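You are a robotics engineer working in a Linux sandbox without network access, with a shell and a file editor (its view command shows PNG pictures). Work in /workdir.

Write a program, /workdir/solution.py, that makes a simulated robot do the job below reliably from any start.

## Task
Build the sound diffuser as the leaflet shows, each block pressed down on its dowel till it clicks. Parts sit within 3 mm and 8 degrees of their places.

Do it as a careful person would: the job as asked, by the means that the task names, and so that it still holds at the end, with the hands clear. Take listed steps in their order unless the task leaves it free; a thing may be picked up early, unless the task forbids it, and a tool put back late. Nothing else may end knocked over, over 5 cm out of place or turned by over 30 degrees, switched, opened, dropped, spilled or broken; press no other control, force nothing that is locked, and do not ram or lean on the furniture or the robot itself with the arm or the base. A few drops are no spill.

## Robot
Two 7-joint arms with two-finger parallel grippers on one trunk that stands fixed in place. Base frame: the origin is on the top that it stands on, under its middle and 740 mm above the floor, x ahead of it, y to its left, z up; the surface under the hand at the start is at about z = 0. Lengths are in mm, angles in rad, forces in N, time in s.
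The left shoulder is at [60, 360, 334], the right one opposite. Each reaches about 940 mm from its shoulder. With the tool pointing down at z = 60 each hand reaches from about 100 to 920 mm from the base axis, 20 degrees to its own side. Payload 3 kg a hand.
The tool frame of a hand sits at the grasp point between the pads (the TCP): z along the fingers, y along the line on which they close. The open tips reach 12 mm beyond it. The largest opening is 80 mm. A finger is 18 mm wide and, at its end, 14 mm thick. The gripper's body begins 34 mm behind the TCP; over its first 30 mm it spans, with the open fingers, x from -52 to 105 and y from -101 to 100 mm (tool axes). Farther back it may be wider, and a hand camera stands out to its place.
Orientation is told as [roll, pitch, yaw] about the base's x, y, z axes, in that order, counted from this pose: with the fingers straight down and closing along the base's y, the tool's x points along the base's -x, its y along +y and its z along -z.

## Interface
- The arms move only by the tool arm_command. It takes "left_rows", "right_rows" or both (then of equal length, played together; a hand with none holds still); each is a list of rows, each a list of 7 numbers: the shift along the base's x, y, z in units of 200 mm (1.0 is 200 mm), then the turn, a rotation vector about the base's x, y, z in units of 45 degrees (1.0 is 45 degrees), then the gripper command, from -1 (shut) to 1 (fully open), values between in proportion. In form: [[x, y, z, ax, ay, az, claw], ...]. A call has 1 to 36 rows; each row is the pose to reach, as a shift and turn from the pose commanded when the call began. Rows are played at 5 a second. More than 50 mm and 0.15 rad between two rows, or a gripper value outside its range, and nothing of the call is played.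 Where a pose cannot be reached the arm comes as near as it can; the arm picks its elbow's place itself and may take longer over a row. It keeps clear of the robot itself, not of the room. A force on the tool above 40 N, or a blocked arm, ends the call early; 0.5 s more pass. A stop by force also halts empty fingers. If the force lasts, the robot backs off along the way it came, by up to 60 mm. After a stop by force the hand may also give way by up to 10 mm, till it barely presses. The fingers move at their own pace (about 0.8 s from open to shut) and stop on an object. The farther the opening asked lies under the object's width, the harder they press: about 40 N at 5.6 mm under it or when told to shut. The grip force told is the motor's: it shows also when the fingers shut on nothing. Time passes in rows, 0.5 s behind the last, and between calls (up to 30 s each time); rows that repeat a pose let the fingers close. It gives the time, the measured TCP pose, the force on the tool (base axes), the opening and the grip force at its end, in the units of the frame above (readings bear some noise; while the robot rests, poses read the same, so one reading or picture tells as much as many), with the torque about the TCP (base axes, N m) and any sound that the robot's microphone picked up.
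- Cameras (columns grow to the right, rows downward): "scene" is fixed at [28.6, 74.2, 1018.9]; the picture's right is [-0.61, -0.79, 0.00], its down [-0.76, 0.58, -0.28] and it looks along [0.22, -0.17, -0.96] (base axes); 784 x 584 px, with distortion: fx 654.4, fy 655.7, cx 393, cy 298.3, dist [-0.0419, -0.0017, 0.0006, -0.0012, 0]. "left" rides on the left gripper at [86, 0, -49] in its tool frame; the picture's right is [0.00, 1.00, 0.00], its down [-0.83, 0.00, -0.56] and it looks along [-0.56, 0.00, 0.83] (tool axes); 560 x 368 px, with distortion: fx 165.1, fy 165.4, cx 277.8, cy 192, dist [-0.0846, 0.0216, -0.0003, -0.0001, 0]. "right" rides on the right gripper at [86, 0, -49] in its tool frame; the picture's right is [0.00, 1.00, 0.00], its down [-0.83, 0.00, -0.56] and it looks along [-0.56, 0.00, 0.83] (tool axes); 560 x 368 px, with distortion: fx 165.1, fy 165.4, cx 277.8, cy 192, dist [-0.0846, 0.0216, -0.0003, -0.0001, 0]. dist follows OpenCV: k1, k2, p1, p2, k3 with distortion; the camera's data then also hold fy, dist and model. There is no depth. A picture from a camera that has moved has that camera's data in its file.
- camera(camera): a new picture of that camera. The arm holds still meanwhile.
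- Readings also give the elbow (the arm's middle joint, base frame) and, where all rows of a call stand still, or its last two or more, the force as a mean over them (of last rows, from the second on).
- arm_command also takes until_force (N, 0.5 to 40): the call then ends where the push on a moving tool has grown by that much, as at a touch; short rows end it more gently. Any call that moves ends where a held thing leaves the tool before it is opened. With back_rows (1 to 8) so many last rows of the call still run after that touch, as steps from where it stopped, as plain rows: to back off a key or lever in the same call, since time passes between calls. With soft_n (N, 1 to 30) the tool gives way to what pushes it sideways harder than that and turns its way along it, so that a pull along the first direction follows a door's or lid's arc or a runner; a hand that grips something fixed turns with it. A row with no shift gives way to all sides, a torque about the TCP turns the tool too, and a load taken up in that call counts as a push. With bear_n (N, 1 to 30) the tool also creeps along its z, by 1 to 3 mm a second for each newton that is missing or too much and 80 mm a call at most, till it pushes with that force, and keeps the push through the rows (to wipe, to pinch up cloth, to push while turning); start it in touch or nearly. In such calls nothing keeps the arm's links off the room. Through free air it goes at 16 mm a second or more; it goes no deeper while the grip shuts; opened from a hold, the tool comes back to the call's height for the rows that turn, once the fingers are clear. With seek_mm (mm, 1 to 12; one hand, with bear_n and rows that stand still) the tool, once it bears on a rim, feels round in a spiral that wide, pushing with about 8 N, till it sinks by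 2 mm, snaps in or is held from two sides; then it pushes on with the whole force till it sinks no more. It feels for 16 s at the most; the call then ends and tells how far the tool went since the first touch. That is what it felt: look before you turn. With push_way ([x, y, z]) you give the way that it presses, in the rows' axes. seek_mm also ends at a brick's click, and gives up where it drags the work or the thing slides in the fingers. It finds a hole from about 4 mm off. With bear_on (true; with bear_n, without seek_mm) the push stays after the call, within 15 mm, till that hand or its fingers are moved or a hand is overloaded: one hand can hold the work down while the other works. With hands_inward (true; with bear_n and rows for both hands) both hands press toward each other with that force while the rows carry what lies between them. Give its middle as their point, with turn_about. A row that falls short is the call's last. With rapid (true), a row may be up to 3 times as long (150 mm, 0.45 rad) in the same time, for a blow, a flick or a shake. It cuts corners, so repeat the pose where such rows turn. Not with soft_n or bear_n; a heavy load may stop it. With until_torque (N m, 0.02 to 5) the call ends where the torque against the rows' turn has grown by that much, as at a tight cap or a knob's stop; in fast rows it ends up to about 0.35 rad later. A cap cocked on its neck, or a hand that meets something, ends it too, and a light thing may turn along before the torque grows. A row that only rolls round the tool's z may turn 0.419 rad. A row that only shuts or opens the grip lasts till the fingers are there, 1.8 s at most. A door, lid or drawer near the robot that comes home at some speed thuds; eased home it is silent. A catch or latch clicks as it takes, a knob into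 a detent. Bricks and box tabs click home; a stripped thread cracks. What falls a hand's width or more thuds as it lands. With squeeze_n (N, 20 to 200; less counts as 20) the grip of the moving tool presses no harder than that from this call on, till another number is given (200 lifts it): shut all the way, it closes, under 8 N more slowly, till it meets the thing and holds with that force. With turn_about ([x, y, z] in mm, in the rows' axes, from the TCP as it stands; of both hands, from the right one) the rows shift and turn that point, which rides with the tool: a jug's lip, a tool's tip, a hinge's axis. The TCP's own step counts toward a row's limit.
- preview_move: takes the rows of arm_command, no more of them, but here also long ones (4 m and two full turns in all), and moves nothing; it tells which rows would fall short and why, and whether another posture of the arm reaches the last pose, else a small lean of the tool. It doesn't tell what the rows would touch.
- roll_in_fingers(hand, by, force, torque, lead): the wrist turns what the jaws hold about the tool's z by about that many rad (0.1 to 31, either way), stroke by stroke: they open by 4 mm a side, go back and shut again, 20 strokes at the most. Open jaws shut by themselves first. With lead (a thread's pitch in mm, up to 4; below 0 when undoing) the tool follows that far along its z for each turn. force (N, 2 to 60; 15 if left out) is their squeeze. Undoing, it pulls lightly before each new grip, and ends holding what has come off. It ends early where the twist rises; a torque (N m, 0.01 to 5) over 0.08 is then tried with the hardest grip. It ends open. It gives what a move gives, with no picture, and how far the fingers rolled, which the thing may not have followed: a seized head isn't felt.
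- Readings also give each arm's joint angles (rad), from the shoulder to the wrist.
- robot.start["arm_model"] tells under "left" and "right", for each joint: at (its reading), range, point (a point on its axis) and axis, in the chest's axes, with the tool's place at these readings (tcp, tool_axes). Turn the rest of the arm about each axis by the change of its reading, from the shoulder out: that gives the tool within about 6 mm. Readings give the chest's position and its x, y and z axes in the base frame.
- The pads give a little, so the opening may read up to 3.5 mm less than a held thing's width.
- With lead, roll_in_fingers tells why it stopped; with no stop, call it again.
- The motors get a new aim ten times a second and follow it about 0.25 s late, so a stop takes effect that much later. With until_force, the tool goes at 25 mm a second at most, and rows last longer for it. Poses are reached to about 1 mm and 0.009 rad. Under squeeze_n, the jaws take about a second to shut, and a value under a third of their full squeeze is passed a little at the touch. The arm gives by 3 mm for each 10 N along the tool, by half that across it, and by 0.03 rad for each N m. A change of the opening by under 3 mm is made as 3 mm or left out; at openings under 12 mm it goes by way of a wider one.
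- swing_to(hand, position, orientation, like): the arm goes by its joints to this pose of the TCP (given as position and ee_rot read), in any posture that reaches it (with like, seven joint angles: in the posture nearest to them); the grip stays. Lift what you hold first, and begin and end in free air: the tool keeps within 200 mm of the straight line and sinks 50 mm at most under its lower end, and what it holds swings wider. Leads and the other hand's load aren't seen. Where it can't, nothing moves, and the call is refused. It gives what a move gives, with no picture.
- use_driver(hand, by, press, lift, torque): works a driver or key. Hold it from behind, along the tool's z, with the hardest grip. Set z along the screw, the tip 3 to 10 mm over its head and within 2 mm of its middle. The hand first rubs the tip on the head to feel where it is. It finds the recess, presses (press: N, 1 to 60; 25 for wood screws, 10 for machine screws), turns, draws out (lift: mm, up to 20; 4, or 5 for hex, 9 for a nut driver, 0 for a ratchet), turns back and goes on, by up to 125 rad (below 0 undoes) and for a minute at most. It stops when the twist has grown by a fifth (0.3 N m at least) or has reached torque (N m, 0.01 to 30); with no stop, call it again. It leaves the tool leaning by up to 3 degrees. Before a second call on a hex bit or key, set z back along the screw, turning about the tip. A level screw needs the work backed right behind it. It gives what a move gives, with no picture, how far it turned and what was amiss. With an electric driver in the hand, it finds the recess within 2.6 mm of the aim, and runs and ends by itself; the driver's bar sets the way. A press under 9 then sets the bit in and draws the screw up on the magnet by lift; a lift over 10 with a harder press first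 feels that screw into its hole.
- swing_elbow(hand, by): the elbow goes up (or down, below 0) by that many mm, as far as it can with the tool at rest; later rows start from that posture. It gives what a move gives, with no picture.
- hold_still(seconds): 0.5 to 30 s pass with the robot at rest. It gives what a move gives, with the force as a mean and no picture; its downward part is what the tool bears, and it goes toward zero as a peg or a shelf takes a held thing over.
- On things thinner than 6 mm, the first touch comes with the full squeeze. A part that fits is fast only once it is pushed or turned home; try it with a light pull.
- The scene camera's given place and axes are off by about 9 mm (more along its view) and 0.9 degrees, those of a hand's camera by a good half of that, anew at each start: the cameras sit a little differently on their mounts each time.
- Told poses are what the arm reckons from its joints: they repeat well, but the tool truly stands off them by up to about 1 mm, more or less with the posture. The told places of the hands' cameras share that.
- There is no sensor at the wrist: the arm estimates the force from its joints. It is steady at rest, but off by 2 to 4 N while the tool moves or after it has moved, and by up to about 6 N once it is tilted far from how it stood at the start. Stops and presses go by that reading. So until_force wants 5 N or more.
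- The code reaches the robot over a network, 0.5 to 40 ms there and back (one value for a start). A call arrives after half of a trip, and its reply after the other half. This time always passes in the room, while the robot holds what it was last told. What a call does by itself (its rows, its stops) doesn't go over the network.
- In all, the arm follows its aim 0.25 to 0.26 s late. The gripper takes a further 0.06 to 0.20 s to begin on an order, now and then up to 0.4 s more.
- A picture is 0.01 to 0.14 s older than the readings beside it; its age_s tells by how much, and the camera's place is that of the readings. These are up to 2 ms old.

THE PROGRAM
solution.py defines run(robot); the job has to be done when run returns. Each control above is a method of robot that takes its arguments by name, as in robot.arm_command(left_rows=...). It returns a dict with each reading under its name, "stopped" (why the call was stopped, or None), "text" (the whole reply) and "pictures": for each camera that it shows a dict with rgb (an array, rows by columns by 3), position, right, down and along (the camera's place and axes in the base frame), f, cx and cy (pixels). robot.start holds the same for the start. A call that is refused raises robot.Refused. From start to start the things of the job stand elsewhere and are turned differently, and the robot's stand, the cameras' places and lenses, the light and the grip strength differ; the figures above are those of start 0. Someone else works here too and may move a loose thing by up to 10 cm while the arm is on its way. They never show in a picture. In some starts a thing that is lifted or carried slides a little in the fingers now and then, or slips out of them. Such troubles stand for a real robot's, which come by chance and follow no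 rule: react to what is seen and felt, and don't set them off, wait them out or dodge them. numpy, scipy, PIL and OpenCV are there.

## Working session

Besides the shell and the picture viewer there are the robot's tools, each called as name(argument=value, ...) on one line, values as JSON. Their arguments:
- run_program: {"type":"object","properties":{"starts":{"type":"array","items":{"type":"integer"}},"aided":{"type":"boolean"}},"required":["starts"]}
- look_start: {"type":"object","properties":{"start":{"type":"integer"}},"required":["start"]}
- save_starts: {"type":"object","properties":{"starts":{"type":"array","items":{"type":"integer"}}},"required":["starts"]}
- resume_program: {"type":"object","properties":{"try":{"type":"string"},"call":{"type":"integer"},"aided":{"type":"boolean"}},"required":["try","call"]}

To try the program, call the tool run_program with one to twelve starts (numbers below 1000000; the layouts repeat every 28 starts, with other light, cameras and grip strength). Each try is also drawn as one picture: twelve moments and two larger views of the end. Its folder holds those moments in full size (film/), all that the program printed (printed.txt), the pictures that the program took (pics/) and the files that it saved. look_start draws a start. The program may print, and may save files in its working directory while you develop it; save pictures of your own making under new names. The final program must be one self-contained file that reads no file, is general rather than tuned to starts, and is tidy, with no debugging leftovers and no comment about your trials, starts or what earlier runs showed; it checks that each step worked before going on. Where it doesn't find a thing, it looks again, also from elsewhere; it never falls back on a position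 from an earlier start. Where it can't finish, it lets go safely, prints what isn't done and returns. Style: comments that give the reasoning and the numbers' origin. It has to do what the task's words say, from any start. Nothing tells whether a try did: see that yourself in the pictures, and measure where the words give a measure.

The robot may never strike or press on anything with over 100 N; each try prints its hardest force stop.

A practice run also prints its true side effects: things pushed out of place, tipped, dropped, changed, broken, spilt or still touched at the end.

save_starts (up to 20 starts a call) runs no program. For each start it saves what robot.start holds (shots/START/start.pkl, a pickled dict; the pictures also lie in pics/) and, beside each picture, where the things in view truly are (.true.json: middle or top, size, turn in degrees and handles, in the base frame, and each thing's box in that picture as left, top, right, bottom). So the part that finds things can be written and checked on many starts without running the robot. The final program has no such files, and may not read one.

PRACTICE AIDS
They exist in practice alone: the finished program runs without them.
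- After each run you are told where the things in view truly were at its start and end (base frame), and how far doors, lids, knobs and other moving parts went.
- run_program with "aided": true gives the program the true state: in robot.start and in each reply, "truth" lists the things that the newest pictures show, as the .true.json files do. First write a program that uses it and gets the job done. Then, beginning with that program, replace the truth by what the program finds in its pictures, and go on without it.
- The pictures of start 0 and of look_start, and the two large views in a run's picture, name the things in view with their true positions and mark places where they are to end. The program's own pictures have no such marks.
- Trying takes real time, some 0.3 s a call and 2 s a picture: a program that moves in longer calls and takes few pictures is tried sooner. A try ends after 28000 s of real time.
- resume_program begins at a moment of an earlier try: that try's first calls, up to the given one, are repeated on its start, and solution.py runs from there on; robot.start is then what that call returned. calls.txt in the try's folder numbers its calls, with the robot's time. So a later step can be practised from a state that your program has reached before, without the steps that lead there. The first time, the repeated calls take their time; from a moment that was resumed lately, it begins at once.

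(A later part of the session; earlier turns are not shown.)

View /workdir/runs/034_start89/film.png

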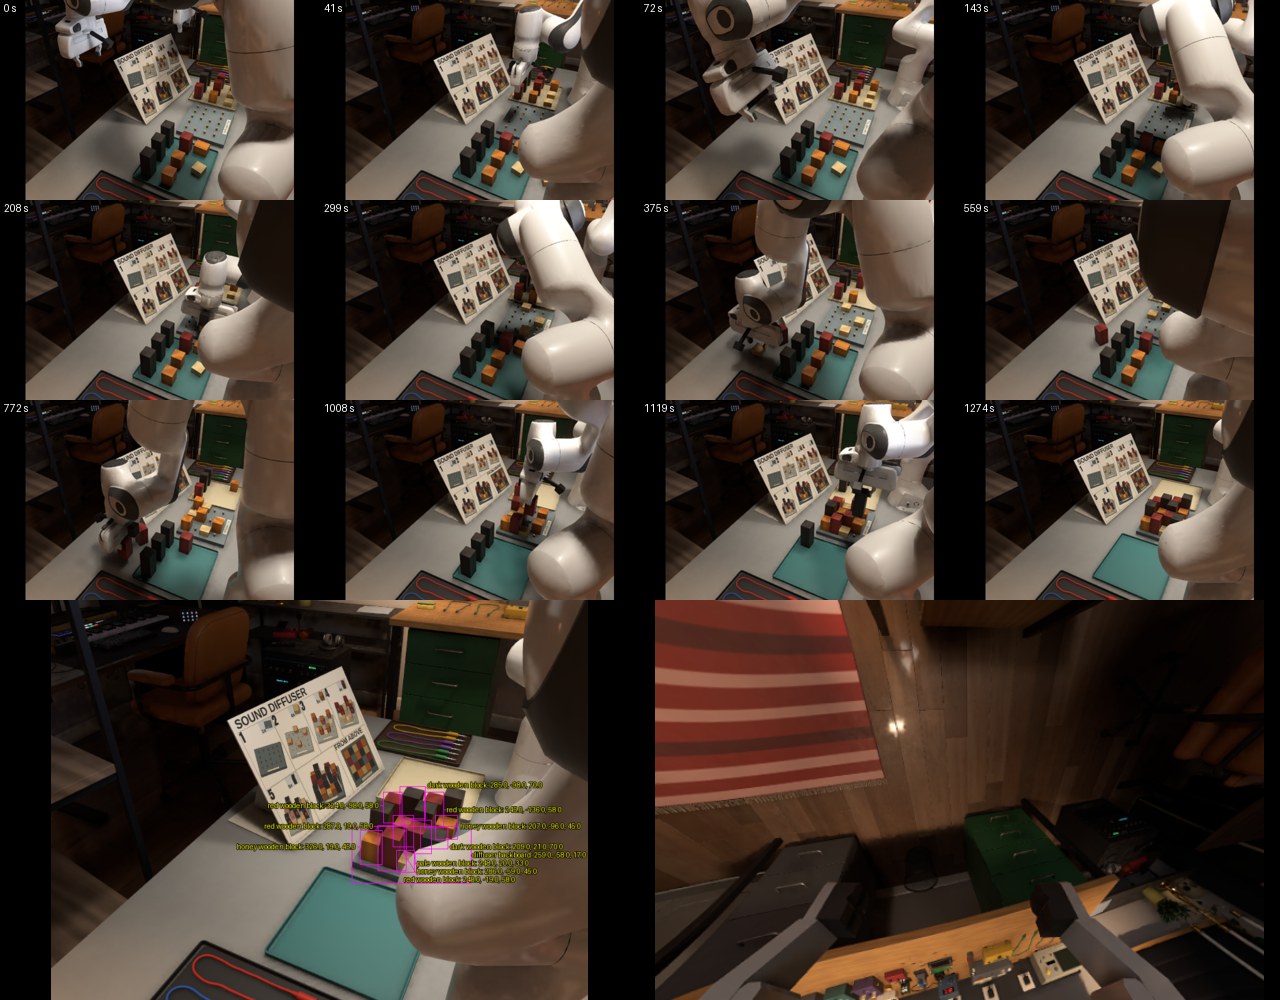

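View /tmp/end034_0.png

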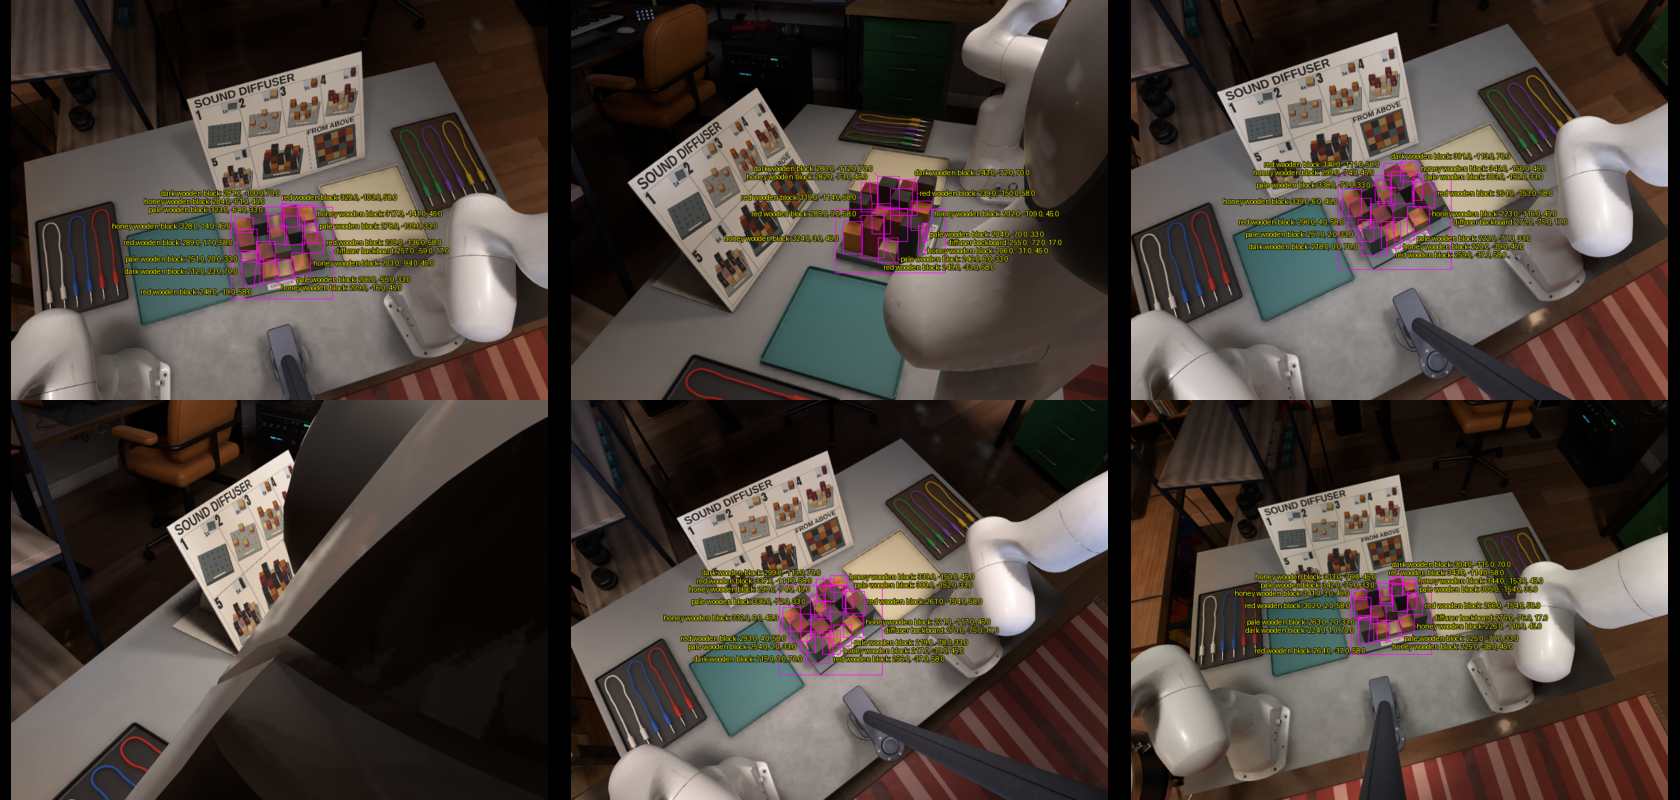

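View /tmp/end034_1.png

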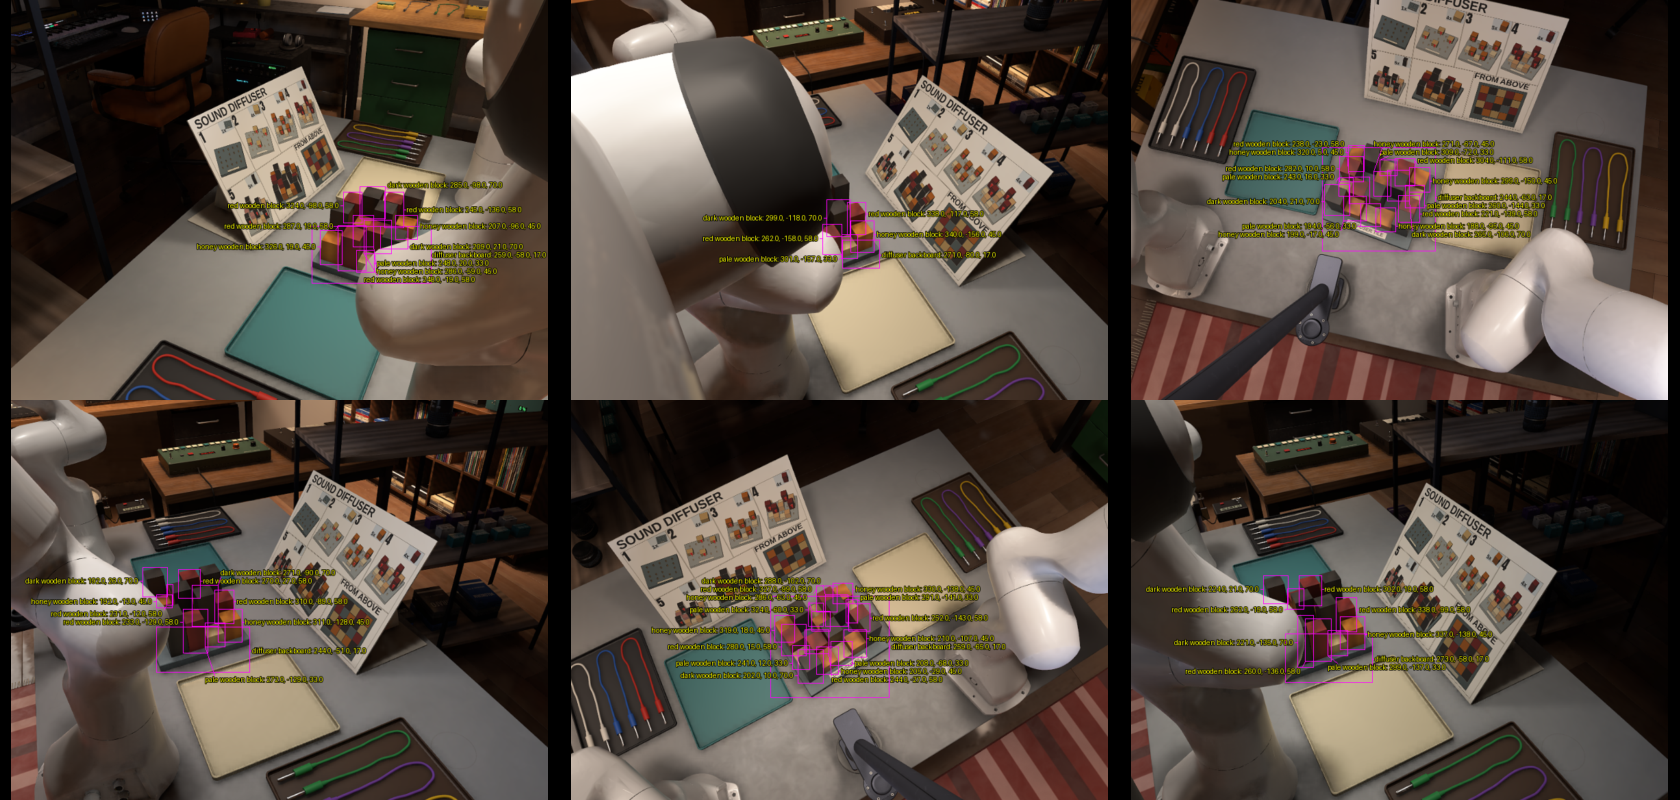

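```bash
cd /workdir && cat src/c_arm.py
```

```text
# ---------------------------------------------------------------------------------------- arms

class Arm:
    """One arm: its moves in terms of poses, its camera, and what it can reach."""

    def __init__(self, robot, name):
        self.robot, self.name, self.side = robot, name, 1 if name == 'left' else -1
        self.reply, self.calibration = robot.start, Calibration()
        model = robot.start['arm_model'][name]
        chest, chest_axes = np.array(robot.start['chest position']), np.array(robot.start['chest axes']).T
        self.model_angles, self.limits = np.array(model['at']), np.array(model['range']).T
        self.pivots = np.array(model['point']) @ chest_axes.T + chest
        self.hinges = unit(np.array(model['axis']) @ chest_axes.T)
        self.tcp, self.tool = chest_axes @ model['tcp'] + chest, chest_axes @ np.array(model['tool_axes']).T
        self.shoulder = self.pivots[0]
        # The gate between work and parking place is higher than the leaflet and clear of the arm's column.
        self.gate = np.array([420, self.side * 560, 400, self.side * 0.5, 0, 0])
        # At the hub, high over the bench's middle, the upper arm stands upright.
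        self.hub = np.array([330, -self.side * 110, 360, -self.side, 0, 0])
        self.pose = np.zeros(6)     # the pose last commanded
        self.pose = self.measured()
        self.trail = []             # the poses that it has come through since its last swing
        self.opening = 80.0         # the opening last commanded; 0 while the fingers hold a block
        self.clicked = False        # whether a catch was heard to snap in, and not to pop out again since
        self.facing = None          # while the arm is parked, the bearing of the work that it is parked for

    def read(self, key):
        return np.array(self.reply[f'{self.name}_{key}'], float)

    def measured(self):
        angles = Rotation.from_euler('xyz', self.read('ee_rot')).as_euler('ZXY')
        return np.r_[self.read('position'), self.pose[3:] + wrap(angles - self.pose[3:])]

    def rows(self, poses):
        """The rows of arm_command for these poses: in units of 200 mm and 45 degrees, and 80 mm from shut to open."""
        turns = Rotation.from_matrix(tool_axes(poses) @ tool_axes(self.pose).T).as_rotvec()
        # Beyond half a turn the shortest rotation vector jumps to the other side; keep it with the yaw instead.
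        past = (turns[:, 2] * (poses[:, 3] - self.pose[3]) < 0) & (np.abs(poses[:, 3] - self.pose[3]) > 2)
        turns[past] -= 2 * np.pi * unit(turns[past])
        claw = np.full(len(poses), self.opening / 40 - 1)
        rows = np.c_[(poses[:, :3] - self.pose[:3]) / 200, turns / (np.pi / 4), claw]
        return {f'{self.name}_rows': rows.tolist()}

    def play(self, poses, **options):
        """One call of arm_command; returns whether it ran to its end."""
        self.reply = self.robot.arm_command(**self.rows(poses), **options)
        lines = self.reply['text'].splitlines()
        for line in lines:
            if 'leant' in line:
                print(line)
        heard = ' '.join(line for line in lines if line.startswith('heard'))
        self.clicked = (self.clicked or 'snap' in heard) and 'pop' not in heard
        stopped, at = self.reply['stopped'], self.measured()
        if not stopped and 'out of reach' not in self.reply['text'] and 'bear_n' not in options:
            self.trail += [self.pose, *poses[:-1]]
            self.pose = poses[-1]
            return True
        if stopped and "row's line" in stopped:     # the robot's aim stays on the path, level with the tool
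            path = spaced([self.pose, *poses], 0.1, 0.002)
            at = path[nearest(path, at)]
        self.trail += [self.pose, *poses[:nearest(poses, at)]]
        self.pose = at
        if stopped and 'left the tool' in stopped:
            raise Trouble('a block slipped out of the fingers')
        return False

    def move(self, *waypoints, step=40.0, **options):
        """Go through the waypoints; each is repeated once, since the arm lags a row behind and would cut corners."""
        path = [self.pose] + [pose for pose in waypoints for _ in range(2)]
        poses = spaced(path[:-1], step, 0.13)   # a row may go 50 mm and 0.15 rad, and a call may have 36 rows
        return all(self.play(poses[first:first + 36], **options) for first in range(0, len(poses), 36))

    def travel(self, *waypoints):
        """A move through free air. If it is stopped all the same, the hand goes back 60 mm the way it came."""
        path = np.vstack([self.pose, spaced([self.pose, *waypoints], 20, 0.06)])
        if not self.move(*waypoints):
            reason = self.reply['stopped'] or 'out of reach'
            self.move(*path[nearest(path, self.pose)::-1][:4])
            raise Trouble(f'the {self.name} hand stopped on its way ({reason})')
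        # Rows count from the robot's own aim, which a stop may leave a few millimetres from the pose kept here.
        # In free air the reading shows that; half of it is taken over, as the rest may be the joints' friction.
        self.pose = (self.pose + self.measured()) / 2

    def bear(self, force, **options):
        """Push straight down till the force is that great; the push stays."""
        self.play(np.tile(self.pose, (4, 1)), bear_n=force, push_way=[0, 0, -1], **options)

    def rise(self, height):
        """Straight up to that height of the TCP; going up from anywhere is safe, as nothing overhangs."""
        if height > self.pose[2]:
            self.move(self.pose + UP * (height - self.pose[2]))

    def set_opening(self, opening):
        self.opening = opening
        self.play(self.pose[None])

    def swing(self, angles):
        """Go by the joints to about these angles."""
        tcp, axes, _, _ = self.chain(angles[None])
        orientation = Rotation.from_matrix(axes[0] @ DOWN).as_euler('xyz')
        self.reply = self.robot.swing_to(hand=self.name, position=tcp[0].tolist(), orientation=orientation.tolist(),
                                         like=angles.tolist())
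        self.pose, self.trail = self.unwound(self.measured()), []
        if self.reply['stopped']:
            raise Trouble(f'the {self.name} arm stopped in its swing ({self.reply["stopped"]})')

    def swing_to_gate(self):
        """Go there by the joints, which brings the arm into its usual posture."""
        self.swing(self.solve(self.gate[None])[1][0])
        self.facing = None

    def can_follow(self, waypoints):
        """The robot's own word on a path, asked for in coarse rows so that it fits into one call."""
        poses = spaced([self.pose, *waypoints], 200, 0.8)[:36]
        return self.robot.preview_move(**self.rows(poses))['text'].startswith('every row is in reach')

    def look(self):
        picture = self.robot.camera(camera=self.name)['pictures'][self.name]
        pose = self.measured()
        hand = [part.carried(pose[:3], tool_axes(pose)) for part in gripper(self.read('gripper_width'))]
        return View(picture, self.calibration, hand)

    def chain(self, angles):
        """The tool's places and axes, and the joints' pivots and hinges, for an array of joint angles."""
        axes, origin, pivots, hinges = np.eye(3)[None], np.zeros((len(angles), 3)), [], []
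        for pivot, hinge, change in zip(self.pivots, self.hinges, (angles - self.model_angles).T[..., None, None]):
            pivots.append(axes @ pivot + origin)
            hinges.append(np.broadcast_to(axes @ hinge, origin.shape))
            cross = np.cross(np.eye(3), hinge)
            axes = axes @ (np.eye(3) + np.sin(change) * cross + (1 - np.cos(change)) * cross @ cross)
            origin = pivots[-1] - axes @ pivot
        return axes @ self.tcp + origin, axes @ self.tool, np.stack(pivots, 1), np.stack(hinges, 1)

    def bearing(self, poses):
        return np.arctan2(poses[..., 1] - self.shoulder[1], poses[..., 0] - self.shoulder[0])

    def twist(self, poses):
        """How far the last joint is from the middle of its range, roughly, at these poses."""
        return poses[..., 3] - self.bearing(poses) - self.side * self.limits[:, 6].mean()

    def unwound(self, poses):
        """The same poses with the yaw counted the way that the last joint can turn."""
        poses = np.array(poses, float)
        poses[..., 3] += wrap(self.twist(poses)) - self.twist(poses)
        return poses

    def solve(self, poses):
        """Which poses the arm reaches in its usual posture (elbow up, third joint at rest), and how."""
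        wanted, bearing = tool_axes(poses), self.bearing(poses)
        angles = np.stack(np.broadcast_arrays(-self.side * bearing, 0.3, 0, 2.2, 0, 0.7,
                                              self.side * (poses[:, 3] - bearing)), 1)
        for _ in range(20):     # damped least squares, with 300 mm weighing as much as one radian
            tcp, axes, pivots, hinges = self.chain(angles)
            miss = np.c_[(poses[:, :3] - tcp) / 300, Rotation.from_matrix(wanted @ axes.transpose(0, 2, 1)).as_rotvec()]
            slopes = np.concatenate([np.cross(hinges, tcp[:, None] - pivots) / 300, hinges], 2)
            slopes[:, 2] = 0
            step = slopes @ np.linalg.solve(slopes.transpose(0, 2, 1) @ slopes + 2e-3 * np.eye(6), miss[..., None])
            step = step[..., 0] / np.maximum(1, np.abs(step).max(1) / 0.4)
            angles = np.clip(angles + step, self.limits[0] + 0.04, self.limits[1] - 0.04)
        # With the elbow nearly straight, the model's 6 mm of error decide whether a pose is in reach.
        return (np.linalg.norm(miss, axis=1) < 4e-3) & (angles[:, 3] > 0.45), angles, pivots[:, 4]
```

```bash
cd /workdir && cat src/d_plan.py
```

```text
# ---------------------------------------------------------------------------------------- planning

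# The hand may tilt further with the camera going up (+) than with the camera going down (-). The pairs that
# are a quarter turn apart, such as 55 and -35 degrees, stand a lying block up.
TILTS = np.radians([0, 15, -15, 30, -30, -35, -40, 45, 50, 55, 60])
STEEPEST_PRESS = np.radians(20)     # with more tilt the hand's body would dip among the blocks on the board
MARGIN = 4.0                        # least gap between the hand and anything else; places are known to 1 mm
# The scene camera's mast is part of the robot and stands on its origin: foot, neck, plate and pole.
MAST = [Box([0, 0, 25], [100, 100, 50]), Box([0, 0, 70], [70, 70, 40]), Box([-25, 0, 107], [200, 56, 34]),
        Box([-8, 0, 400], [60, 44, 560])]
# What stands beyond the bench's far edge isn't surveyed, so hand and wrist stay on this side of it.
BEYOND = Box([850, 0, 400], [400, 3000, 1600])


@dataclass(eq=False)
class Grip:
    arm: Arm
    block: Block
    pose: np.ndarray
    width: float        # of the block between the fingers; 0 if they only press on its top
    opening: float      # of the fingers on their way down
    put_tilt: float     # the tilt at which the block is level again, to be put down
    upright: bool       # whether it then has its hole at the bottom
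    cost: float
    blockers: list      # loose blocks that stand in the hand's way

    @property
    def hold(self):
        return self.block.held_at(self.pose)

    @property
    def rank(self):
        """How many more grips it takes after this one till the block can go on its dowel."""
        return 2 if not self.upright else int(abs(self.put_tilt) > STEEPEST_PRESS)

    def poses_over(self, centres, yaws):
        """The tool's poses that hold the block level with its middle at the centres."""
        poses = np.c_[centres, yaws, np.zeros(len(yaws)), np.full(len(yaws), self.put_tilt)]
        poses[:, :3] -= tool_axes(poses) @ self.hold.centre
        return self.arm.unwound(poses)


@dataclass(eq=False)
class Move:
    grip: Grip
    pose: np.ndarray        # of the tool where it lets go
    cell: int = None        # None if the block goes to a free spot
    way_in: list = None     # the waypoints from above the hand's present place to above the block
    way_on: list = None     # and from there to above its goal


def pose_for(hold, block, near):
    """The tool's pose at which the block in its fingers is just where the given block is."""
    axes = block.axes @ hold.axes.T
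    angles = Rotation.from_matrix(axes @ DOWN).as_euler('ZXY')
    return np.r_[block.centre - axes @ hold.centre, near[3:] + wrap(angles - near[3:])]


class Bench:
    """What is known of the things on the bench, and the moves that are possible among them."""

    def __init__(self, arms):
        self.arms = arms
        self.board = None
        self.leaflet = []       # the sheet as a box, once it is found
        self.blocks = []        # the loose ones
        self.spots = np.zeros((0, 3))
        self.failed = []        # (arm, pose) at which a hand was refused or met something
        self.shunned = []       # boxes where a block found no flat place to rest, or had to be taken away
        self.lost = []          # blocks as they were last seen, before they slipped or were struck off the list

    def fixed(self):
        board = [self.board.slab(), *self.board.dowels(), *self.board.blocks()] if self.board else []
        return MAST + [BEYOND] + self.leaflet + board

    def solids(self, but=None):
        """What may hide a block in the pictures. The mast's foot is left out: it is low, and rounder than its box."""
        columns = [Box([*arm.shoulder[:2], 200], [105, 105, 400]) for arm in self.arms]
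        return [self.board.slab(), *self.board.blocks(), *self.leaflet, *MAST[1:], *columns, *self.others(but)]

    def could_be(self, block):
        """Whether a block that the pictures seem to show is over the bench, has room, and rests on something."""
        # Some overlap is no objection: a falling block nudges its neighbours, and the boxes are drawn amply.
        gap = min(box.gap(block) for box in self.solids())
        return block.centre[0] > BENCH[0] and block.bottom > -8 and gap > -9 and (block.bottom < 25 or gap < 8)

    def raised(self, pose, parts):
        """The pose lifted, if need be, till the lowest of the parts is at the ceiling and above all blocks."""
        ceiling = max([CEILING] + [block.top + 15 for block in self.blocks])
        return pose + UP * max(0, ceiling - placed(parts, pose[None]).bottom.min())

    def lacks(self, kind):
        """How many blocks of this kind the plan still needs that aren't on the list."""
        return len(self.board.open_cells(kind)) - sum(block.kind == kind for block in self.blocks)

    def strike_off(self, block):
        if block in self.blocks:
            self.blocks = self.others(block)
            self.lost.append(block)

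    def others(self, block):
        return [other for other in self.blocks if other is not block]

    def gaps(self, hands, boxes):
        """The least gap between each hand and each box (hands by boxes)."""
        return np.array([box.gaps(hands).min(1) for box in boxes]).reshape(len(boxes), len(hands.centre)).T

    def within_reach(self, arm, poses):
        """Which poses the arm can take. The robot keeps 40 mm from its own columns, which are 60 mm in radius."""
        good, _, wrists = arm.solve(poses)
        hands = placed(gripper(56) + FITTINGS[:-1], poses)
        wrists = np.stack([wrists] + [poses[:, :3] - back * tool_axes(poses)[..., 2] for back in (130, 200, 250)], 1)
        for owner in self.arms:
            good &= np.linalg.norm((wrists - owner.shoulder)[..., :2], axis=-1).min(1) > 168
            for z in range(0, 400, 30):
                good &= hands.distance(np.r_[owner.shoulder[:2], z]).min(1) > 103
        # The robot steers the forearm round the mast by the elbow, which has no hold on the wrist where the hand is
        # in line with the forearm: from about 20 degrees of lean towards the shoulder. There the wrist, which lies
        # 200 mm up the tool and 88 mm nearer the shoulder, needs room for the forearm's bulge of some 130 mm.
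        homeward, lean = unit(arm.shoulder[:2] - poses[:, :2]), -tool_axes(poses)[:, :2, 2]
        near = np.linalg.norm(poses[:, :2] + 200 * lean + 88 * homeward, axis=1) < 165
        good &= ~near | ((lean * homeward).sum(1) < np.sin(np.radians(20)))
        for failed_arm, pose in self.failed:
            good &= (failed_arm is not arm) | (np.abs(poses - pose) > [12, 12, 12, 0.1, 0.1, 0.07]).any(1)
        return good

    def open_above(self, arm, poses):
        """Which poses the arm can take, and rise from: the TCP goes up to about 60 mm over the ceiling."""
        high = poses + UP * (CEILING + 60 - poses[:, 2:3])
        return self.within_reach(arm, np.vstack([poses, (poses + high) / 2, high])).reshape(3, -1).all(0)

    def viewpoints(self, arm, place, side):
        """A few poses from which the camera sees the place from about that side (an angle), best first."""
        aside, radius, height, yaw, tilt = np.array(list(itertools.product(
            (0, 0.4, -0.4), (140, 80), (220, 290), np.arange(12) * np.pi / 6, (0, 0.44)))).T
        back = np.c_[radius * np.cos(side + aside), radius * np.sin(side + aside), height]
        poses = arm.unwound(np.c_[place + back, yaw, 0 * yaw, tilt])
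        poses[:, :3] -= tool_axes(poses) @ CAMERA
        sight = -(unit(back)[:, None] @ tool_axes(poses))[:, 0]     # in the tool frame
        good = (sight @ CAMERA_AXIS > np.cos(0.65)) & (sight[:, 0] > -0.72)     # in the picture, short of the fingers
        good &= self.within_reach(arm, poses)
        costs = np.abs(aside) + height / radius / 2     # a low view shows the sides best; and turning takes time
        costs += np.abs(arm.twist(poses)) / 3 + np.abs(poses[:, 3] - arm.pose[3]) / 6
        clear = self.gaps(placed(OPEN_HAND, poses), self.fixed()).min(1) > 2 * MARGIN
        return [poses[k] for k in np.argsort(costs) if good[k] and clear[k]][:4]

    def grips(self, block, others, tilts=TILTS):
        """Every way to take the block by two of its sides that only loose blocks could hinder."""
        up = np.abs(block.axes[2]).argmax()
        top = block.axes[:, up] * np.sign(block.axes[2, up])
        grips = []
        for across, sign in itertools.product({0, 1, 2} - {up}, (1, -1)):
            width, closing = 2 * block.half[across], sign * block.axes[:, across]
            if width > 55:      # of the 80 mm, the rest is needed to get round the block
                continue
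            ahead = np.cross(closing, top)
            yaw, roll = np.arctan2(-closing[0], closing[1]), np.arcsin(closing[2])
            lean = np.arctan2(*(top @ turn(yaw, roll))[[0, 2]])
            flip = np.arctan2(-block.axes[:, 2] @ ahead, block.axes[:, 2] @ top)
            length, ways = block.half[3 - up - across], []
            for tilt in tilts:
                # Stand it up if the hand can turn so far; else keep it lying, or lay it down if it is upside down.
                turns = [flip] * (across != 2) + ([0.0] if up != 2 else [np.pi / 2, -np.pi / 2])
                by = next((by for by in turns if TILTS.min() - 0.01 < tilt + by < TILTS.max() + 0.01), None)
                if by is None:
                    continue
                # The pads go 9 mm under the top, or 3 mm where the tips need the room. Along the block they go
                # in the middle or near an end, and for turning it over near the end that will be on top.
                over = abs(by) > 0.1
                shifts = -np.sign(by) * (length - np.array([10, 4])) if over else (0, length - 10, 10 - length)
                put_pose = np.array([[0, 0, PADS * np.cos(tilt + by), 0, 0, tilt + by]])
                dip = placed(gripper(width) + FITTINGS, put_pose).bottom.min()    # of the hand, from the pads' middle
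                for shift, depth in itertools.product(shifts, (9, 3)):
                    pads = block.centre + top * (block.half[up] - depth) + ahead * shift
                    tcp = pads + PADS * turn(yaw, roll, tilt + lean)[:, 2]
                    put_low = dip + (length + abs(shift) if over else 2 * block.half[up] - depth)
                    cost = abs(tilt) * 4 + 1.5 * (depth < 9) + abs(shift) / 6
                    ways.append(([*tcp, yaw, roll, tilt + lean], tilt + by, across != 2 and by == flip, put_low, cost))
            if ways:
                grips += self.clear_grips(block, others, width, *map(np.array, zip(*ways)))
        return sorted(grips, key=lambda grip: grip.cost)

    def clear_grips(self, block, others, width, poses, put_tilts, upright, put_low, costs):
        """The grips at those of the poses that an arm reaches, clear of the bench and of all that is fixed."""
        reach = {arm: self.open_above(arm, arm.unwound(poses)) for arm in self.arms}
        ground = min(block.bottom, 4)   # the bench, or a tray's floor
        grips = []
        for slack in (16, 8):   # the opening beyond the block's width: ample, or narrow where room is short
            hands = placed(gripper(width + slack) + FITTINGS, poses)
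            fixed, loose = self.gaps(hands, self.fixed()).min(1), self.gaps(hands, others)
            low = np.minimum(hands.bottom.min(1), put_low + ground)
            clear = (fixed > MARGIN) & (low > ground + MARGIN) & (block.gaps(hands)[:, 4:].min(1) > MARGIN)
            for arm in self.arms:
                for k in np.flatnonzero(clear & reach[arm]):
                    pose = arm.unwound(poses[k])
                    gap = min([fixed[k], *loose[k][loose[k] > MARGIN]])
                    # Tight gaps cost, and so do parts below 16 mm, which might meet the rim of a tray.
                    cost = (costs[k] + 1.5 * (slack < 16) + max(0, 12 - gap) / 2 + max(0, 16 - low[k]) / 2
                            + abs(arm.twist(pose)) / 2 + np.linalg.norm(pose[:2] - arm.shoulder[:2]) / 300)
                    blockers = [other for other, apart in zip(others, loose[k]) if apart <= MARGIN]
                    grips.append(Grip(arm, block, pose, width, width + slack, put_tilts[k], upright[k], cost, blockers))
        return grips

    def room(self, grip, poses, slack):
        """The hand's least gap where it lets go at these poses; negative where the arm doesn't reach."""
        hands = placed(gripper(grip.width + slack) + FITTINGS, poses)
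        gaps = np.minimum(self.gaps(hands, self.fixed() + self.others(grip.block)).min(1), hands.bottom.min(1))
        clear = gaps > MARGIN
        if clear.any():
            gaps[clear] = np.where(self.open_above(grip.arm, poses[clear]), gaps[clear], -1)
        return gaps

    def onto_board(self, grip):
        """The moves that take the gripped block onto one of its dowels, best first."""
        board, block = self.board, grip.block
        if board.threaded(block) is not None:
            return [Move(grip, grip.pose, board.threaded(block))]
        shafts = {cell: board.carried(Box(CELLS[cell], [SIDE, SIDE, 600])) for cell in board.open_cells(block.kind)}
        cells = np.repeat([cell for cell in shafts if all(shafts[cell].gap(b) > 0 for b in self.others(block))], 4)
        if not len(cells):
            return []
        yaws = board.place[2] + np.arange(len(cells)) * np.pi / 2
        poses = grip.poses_over(np.array([board.block(cell).centre for cell in cells]), yaws)
        gaps = self.room(grip, poses, 4)
        costs = (np.abs(poses[:, 3] - grip.pose[3]) + np.abs(grip.arm.twist(poses))) / 2 + np.maximum(0, 7 - gaps)
        costs += np.linalg.norm(poses[:, :2] - grip.pose[:2], axis=1) / 200
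        return [Move(grip, poses[k], int(cells[k])) for k in np.argsort(costs) if gaps[k] > MARGIN][:3]

    def resting_places(self, level, others, clear_of):
        """Where the middle of a level block could be: on up to 12 spots of the bench, then on 4 seated blocks."""
        radius, tall = np.linalg.norm(np.abs(level.axes[:2]) @ level.half), level.top - level.bottom
        lids = np.reshape([block.lid().centre for block in self.board.blocks() if clear_of is None], (-1, 3))
        for feet, count in ((self.spots * [1, 1, 0], 12), (lids, 4)):
            free = np.min([np.where(box.top > feet[:, 2] + 1, box.distance(feet), np.inf)
                           for box in self.fixed() + self.shunned + others]
                          + [part.distance(feet + [0, 0, tall]) for part in clear_of or []], 0) - radius
            # Room around a spot counts up to 50 mm, and a tall block wants more towards the board. Near the board
            # is better, too, but not between the arms' columns, where each arm is in the other's way.
            to_board = self.board.slab().distance(feet)
            room = np.minimum(np.minimum(free, to_board - tall), 50)
            order = np.argsort(to_board / 15 + np.maximum(0, 130 - feet[:, 0]) / 3 - room)
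            feet = feet[order[free[order] > 10]]
            while len(feet) and count:
                yield feet[0] + [0, 0, tall / 2]
                feet, count = feet[np.linalg.norm(feet - feet[0], axis=1) > 45], count - 1

    def onto_spots(self, grip, clear_of=None, to_stand=False):
        """Moves to a place where the block is free for an upright hand, or for one that is to stand it up."""
        others = self.others(grip.block)
        level = grip.hold.carried(np.zeros(3), tool_axes(np.r_[0, 0, 0, 0, 0, grip.put_tilt]))
        tilts, count = (TILTS[np.abs(TILTS) > 0.5], 8) if to_stand else (TILTS[:1], 2)
        moves = []
        for number, place in enumerate(self.resting_places(level, others + [grip.block] * to_stand, clear_of)):
            poses = grip.poses_over(np.tile(place, (12, 1)), np.arange(12) * np.pi / 6)
            gaps = self.room(grip, poses, 16)
            costs = np.abs(grip.arm.twist(poses)) + (np.abs(poses[:, 3] - grip.pose[3]) + np.maximum(0, 15 - gaps)) / 2
            for k in [k for k in np.argsort(costs) if gaps[k] > MARGIN][:count]:
                there = grip.hold.carried(poses[k, :3], tool_axes(poses[k]))
                onward = [g.cost for g in self.grips(there, others, tilts) if g.upright >= to_stand and not g.blockers]
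                if onward:
                    moves.append((number + costs[k] / 2 + onward[0], Move(grip, poses[k])))
            if len(moves) > 3 or moves and number > 10:
                break
        return [move for _, move in sorted(moves, key=lambda entry: entry[0])][:3]

    def moves(self, blocks, clear_of=None, depth=2):
        """The moves that bring one of the blocks nearer to its dowel, best first.

        With clear_of, a list of boxes, the blocks are only to be put aside, where they don't meet those.
        """
        aside = clear_of is not None
        grips = [grip for block in blocks for grip in self.grips(block, self.others(block))]
        # A block that needs a second grip anyway goes first, while the board beside it is still low.
        easy = {grip.block for grip in grips if grip.rank == 0}
        free = sorted((grip for grip in grips if not grip.blockers),    # and changing arms takes time
                      key=lambda g: (g.block in easy, g.rank, g.cost + 2 * (g.arm.facing is not None)))
        searched = []
        for grip in free:
            sort = grip.arm, grip.block, grip.put_tilt, grip.upright
            if grip.rank == 0 and not aside:
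                yield from self.onto_board(grip)
            elif searched.count(sort) < 2:
                searched.append(sort)
                yield from self.onto_spots(grip, clear_of, to_stand=not grip.upright and not aside)
        # Failing that, it is a gain to bring a block that is awkward to get at into the open,
        plain = {grip.block for grip in free if abs(grip.pose[5]) < 0.1 and grip.put_tilt == 0}
        for grip in [grip for grip in free if grip.block not in plain and not aside][:4]:
            yield from self.onto_spots(grip)
        # or to take away the blocks that are in the hand's way.
        cleared = []
        for grip in sorted(grips, key=lambda g: (len(g.blockers) + g.rank, g.cost)):
            if depth and grip.blockers and grip.blockers not in cleared and len(cleared) < 4:
                cleared.append(grip.blockers)
                hand = [part.carried(grip.pose[:3], tool_axes(grip.pose)) for part in gripper(grip.opening) + FITTINGS]
                yield from self.moves(grip.blockers, hand, depth - 1)

    def can_grip(self, block, others):
        return not all(grip.blockers for grip in self.grips(block, others))

    def drags(self, blocks):
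        """The last resort: moves with shut fingers on a low block's top, that draw it to where it can be gripped.

        The hand is tilted, since flat tips would jam if the block rocks. The tips slide on the block about as much
        as the block on the bench, so a stroke ends after 45 mm, before they slide off; the next one is planned anew.
        """
        yaws, tilts, aheads = np.array(list(itertools.product(
            np.arange(24) * np.pi / 12, (0.35, -0.35, -0.6, 0.7, 1.05), (0, 7)))).T
        poses = np.c_[np.zeros((len(yaws), 3)), yaws, 0 * yaws, tilts]
        poses[:, :3] = np.outer(9 * np.sin(np.abs(tilts)), UP[:3]) - 12 * tool_axes(poses)[..., 2]   # the tips' edge
        poses[:, :3] += (aheads * np.sign(tilts))[:, None] * turn(yaws)[..., 0]     # near a column, off the middle
        low = [block for block in blocks if block.top - block.bottom < 60]      # a taller one would topple
        stuck = [block for block in low if not self.can_grip(block, self.others(block))]
        for distance, block, way in itertools.product((25, 50, 100), stuck, RING @ turn(self.board.place[2]).T):
            others, shift = self.others(block), np.r_[45 * way, 0, 0, 0]
            path = [block.carried(share * distance * way, np.eye(3)) for share in (0.25, 0.5, 0.75, 1)]
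            if (any(box.gap(on) < min(box.gap(block) - 1, 2) for box in self.fixed() + others for on in path)
                    or not self.can_grip(path[-1], others)):
                continue
            for arm in self.arms:
                starts = arm.unwound(poses + np.r_[block.lid().centre, 0, 0, 0])
                grips = [Grip(arm, block, pose, 0, 0, pose[5], False, 0, []) for pose in starts]
                gaps = np.minimum(self.room(grips[0], starts, 0), self.room(grips[0], starts + shift, 0))
                costs = 8 * np.abs(tilts) + aheads + np.abs(arm.twist(starts)) + np.maximum(0, 12 - gaps) / 2
                yield from [Move(grips[k], starts[k] + shift) for k in np.argsort(costs) if gaps[k] > MARGIN][:3]

    def route(self, arm, start, goal, parts):
        """Waypoints from above the start to above the goal, or None: straight, or in a bow ahead of the robot."""
        first, last = self.raised(start, parts), self.raised(goal, parts)
        # The x at which the bow leaves and enters, if it does: 270 mm clears the columns, 370 mm with any tilt.
        for leave, enter in sorted(itertools.product((0, 270, 370), repeat=2), key=lambda pair: (max(pair), sum(pair))):
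            bow = [np.r_[x, pose[1:]] for x, pose in ((leave, first), (enter, last)) if x]
            poses = spaced([first, *bow, last], 25, 0.15)
            if (self.gaps(placed(parts, poses), self.fixed() + self.blocks).min() > MARGIN
                    and self.within_reach(arm, poses[2:]).all()):    # where the hand stands, it can stand
                return [first, *bow, last]
        return None
```

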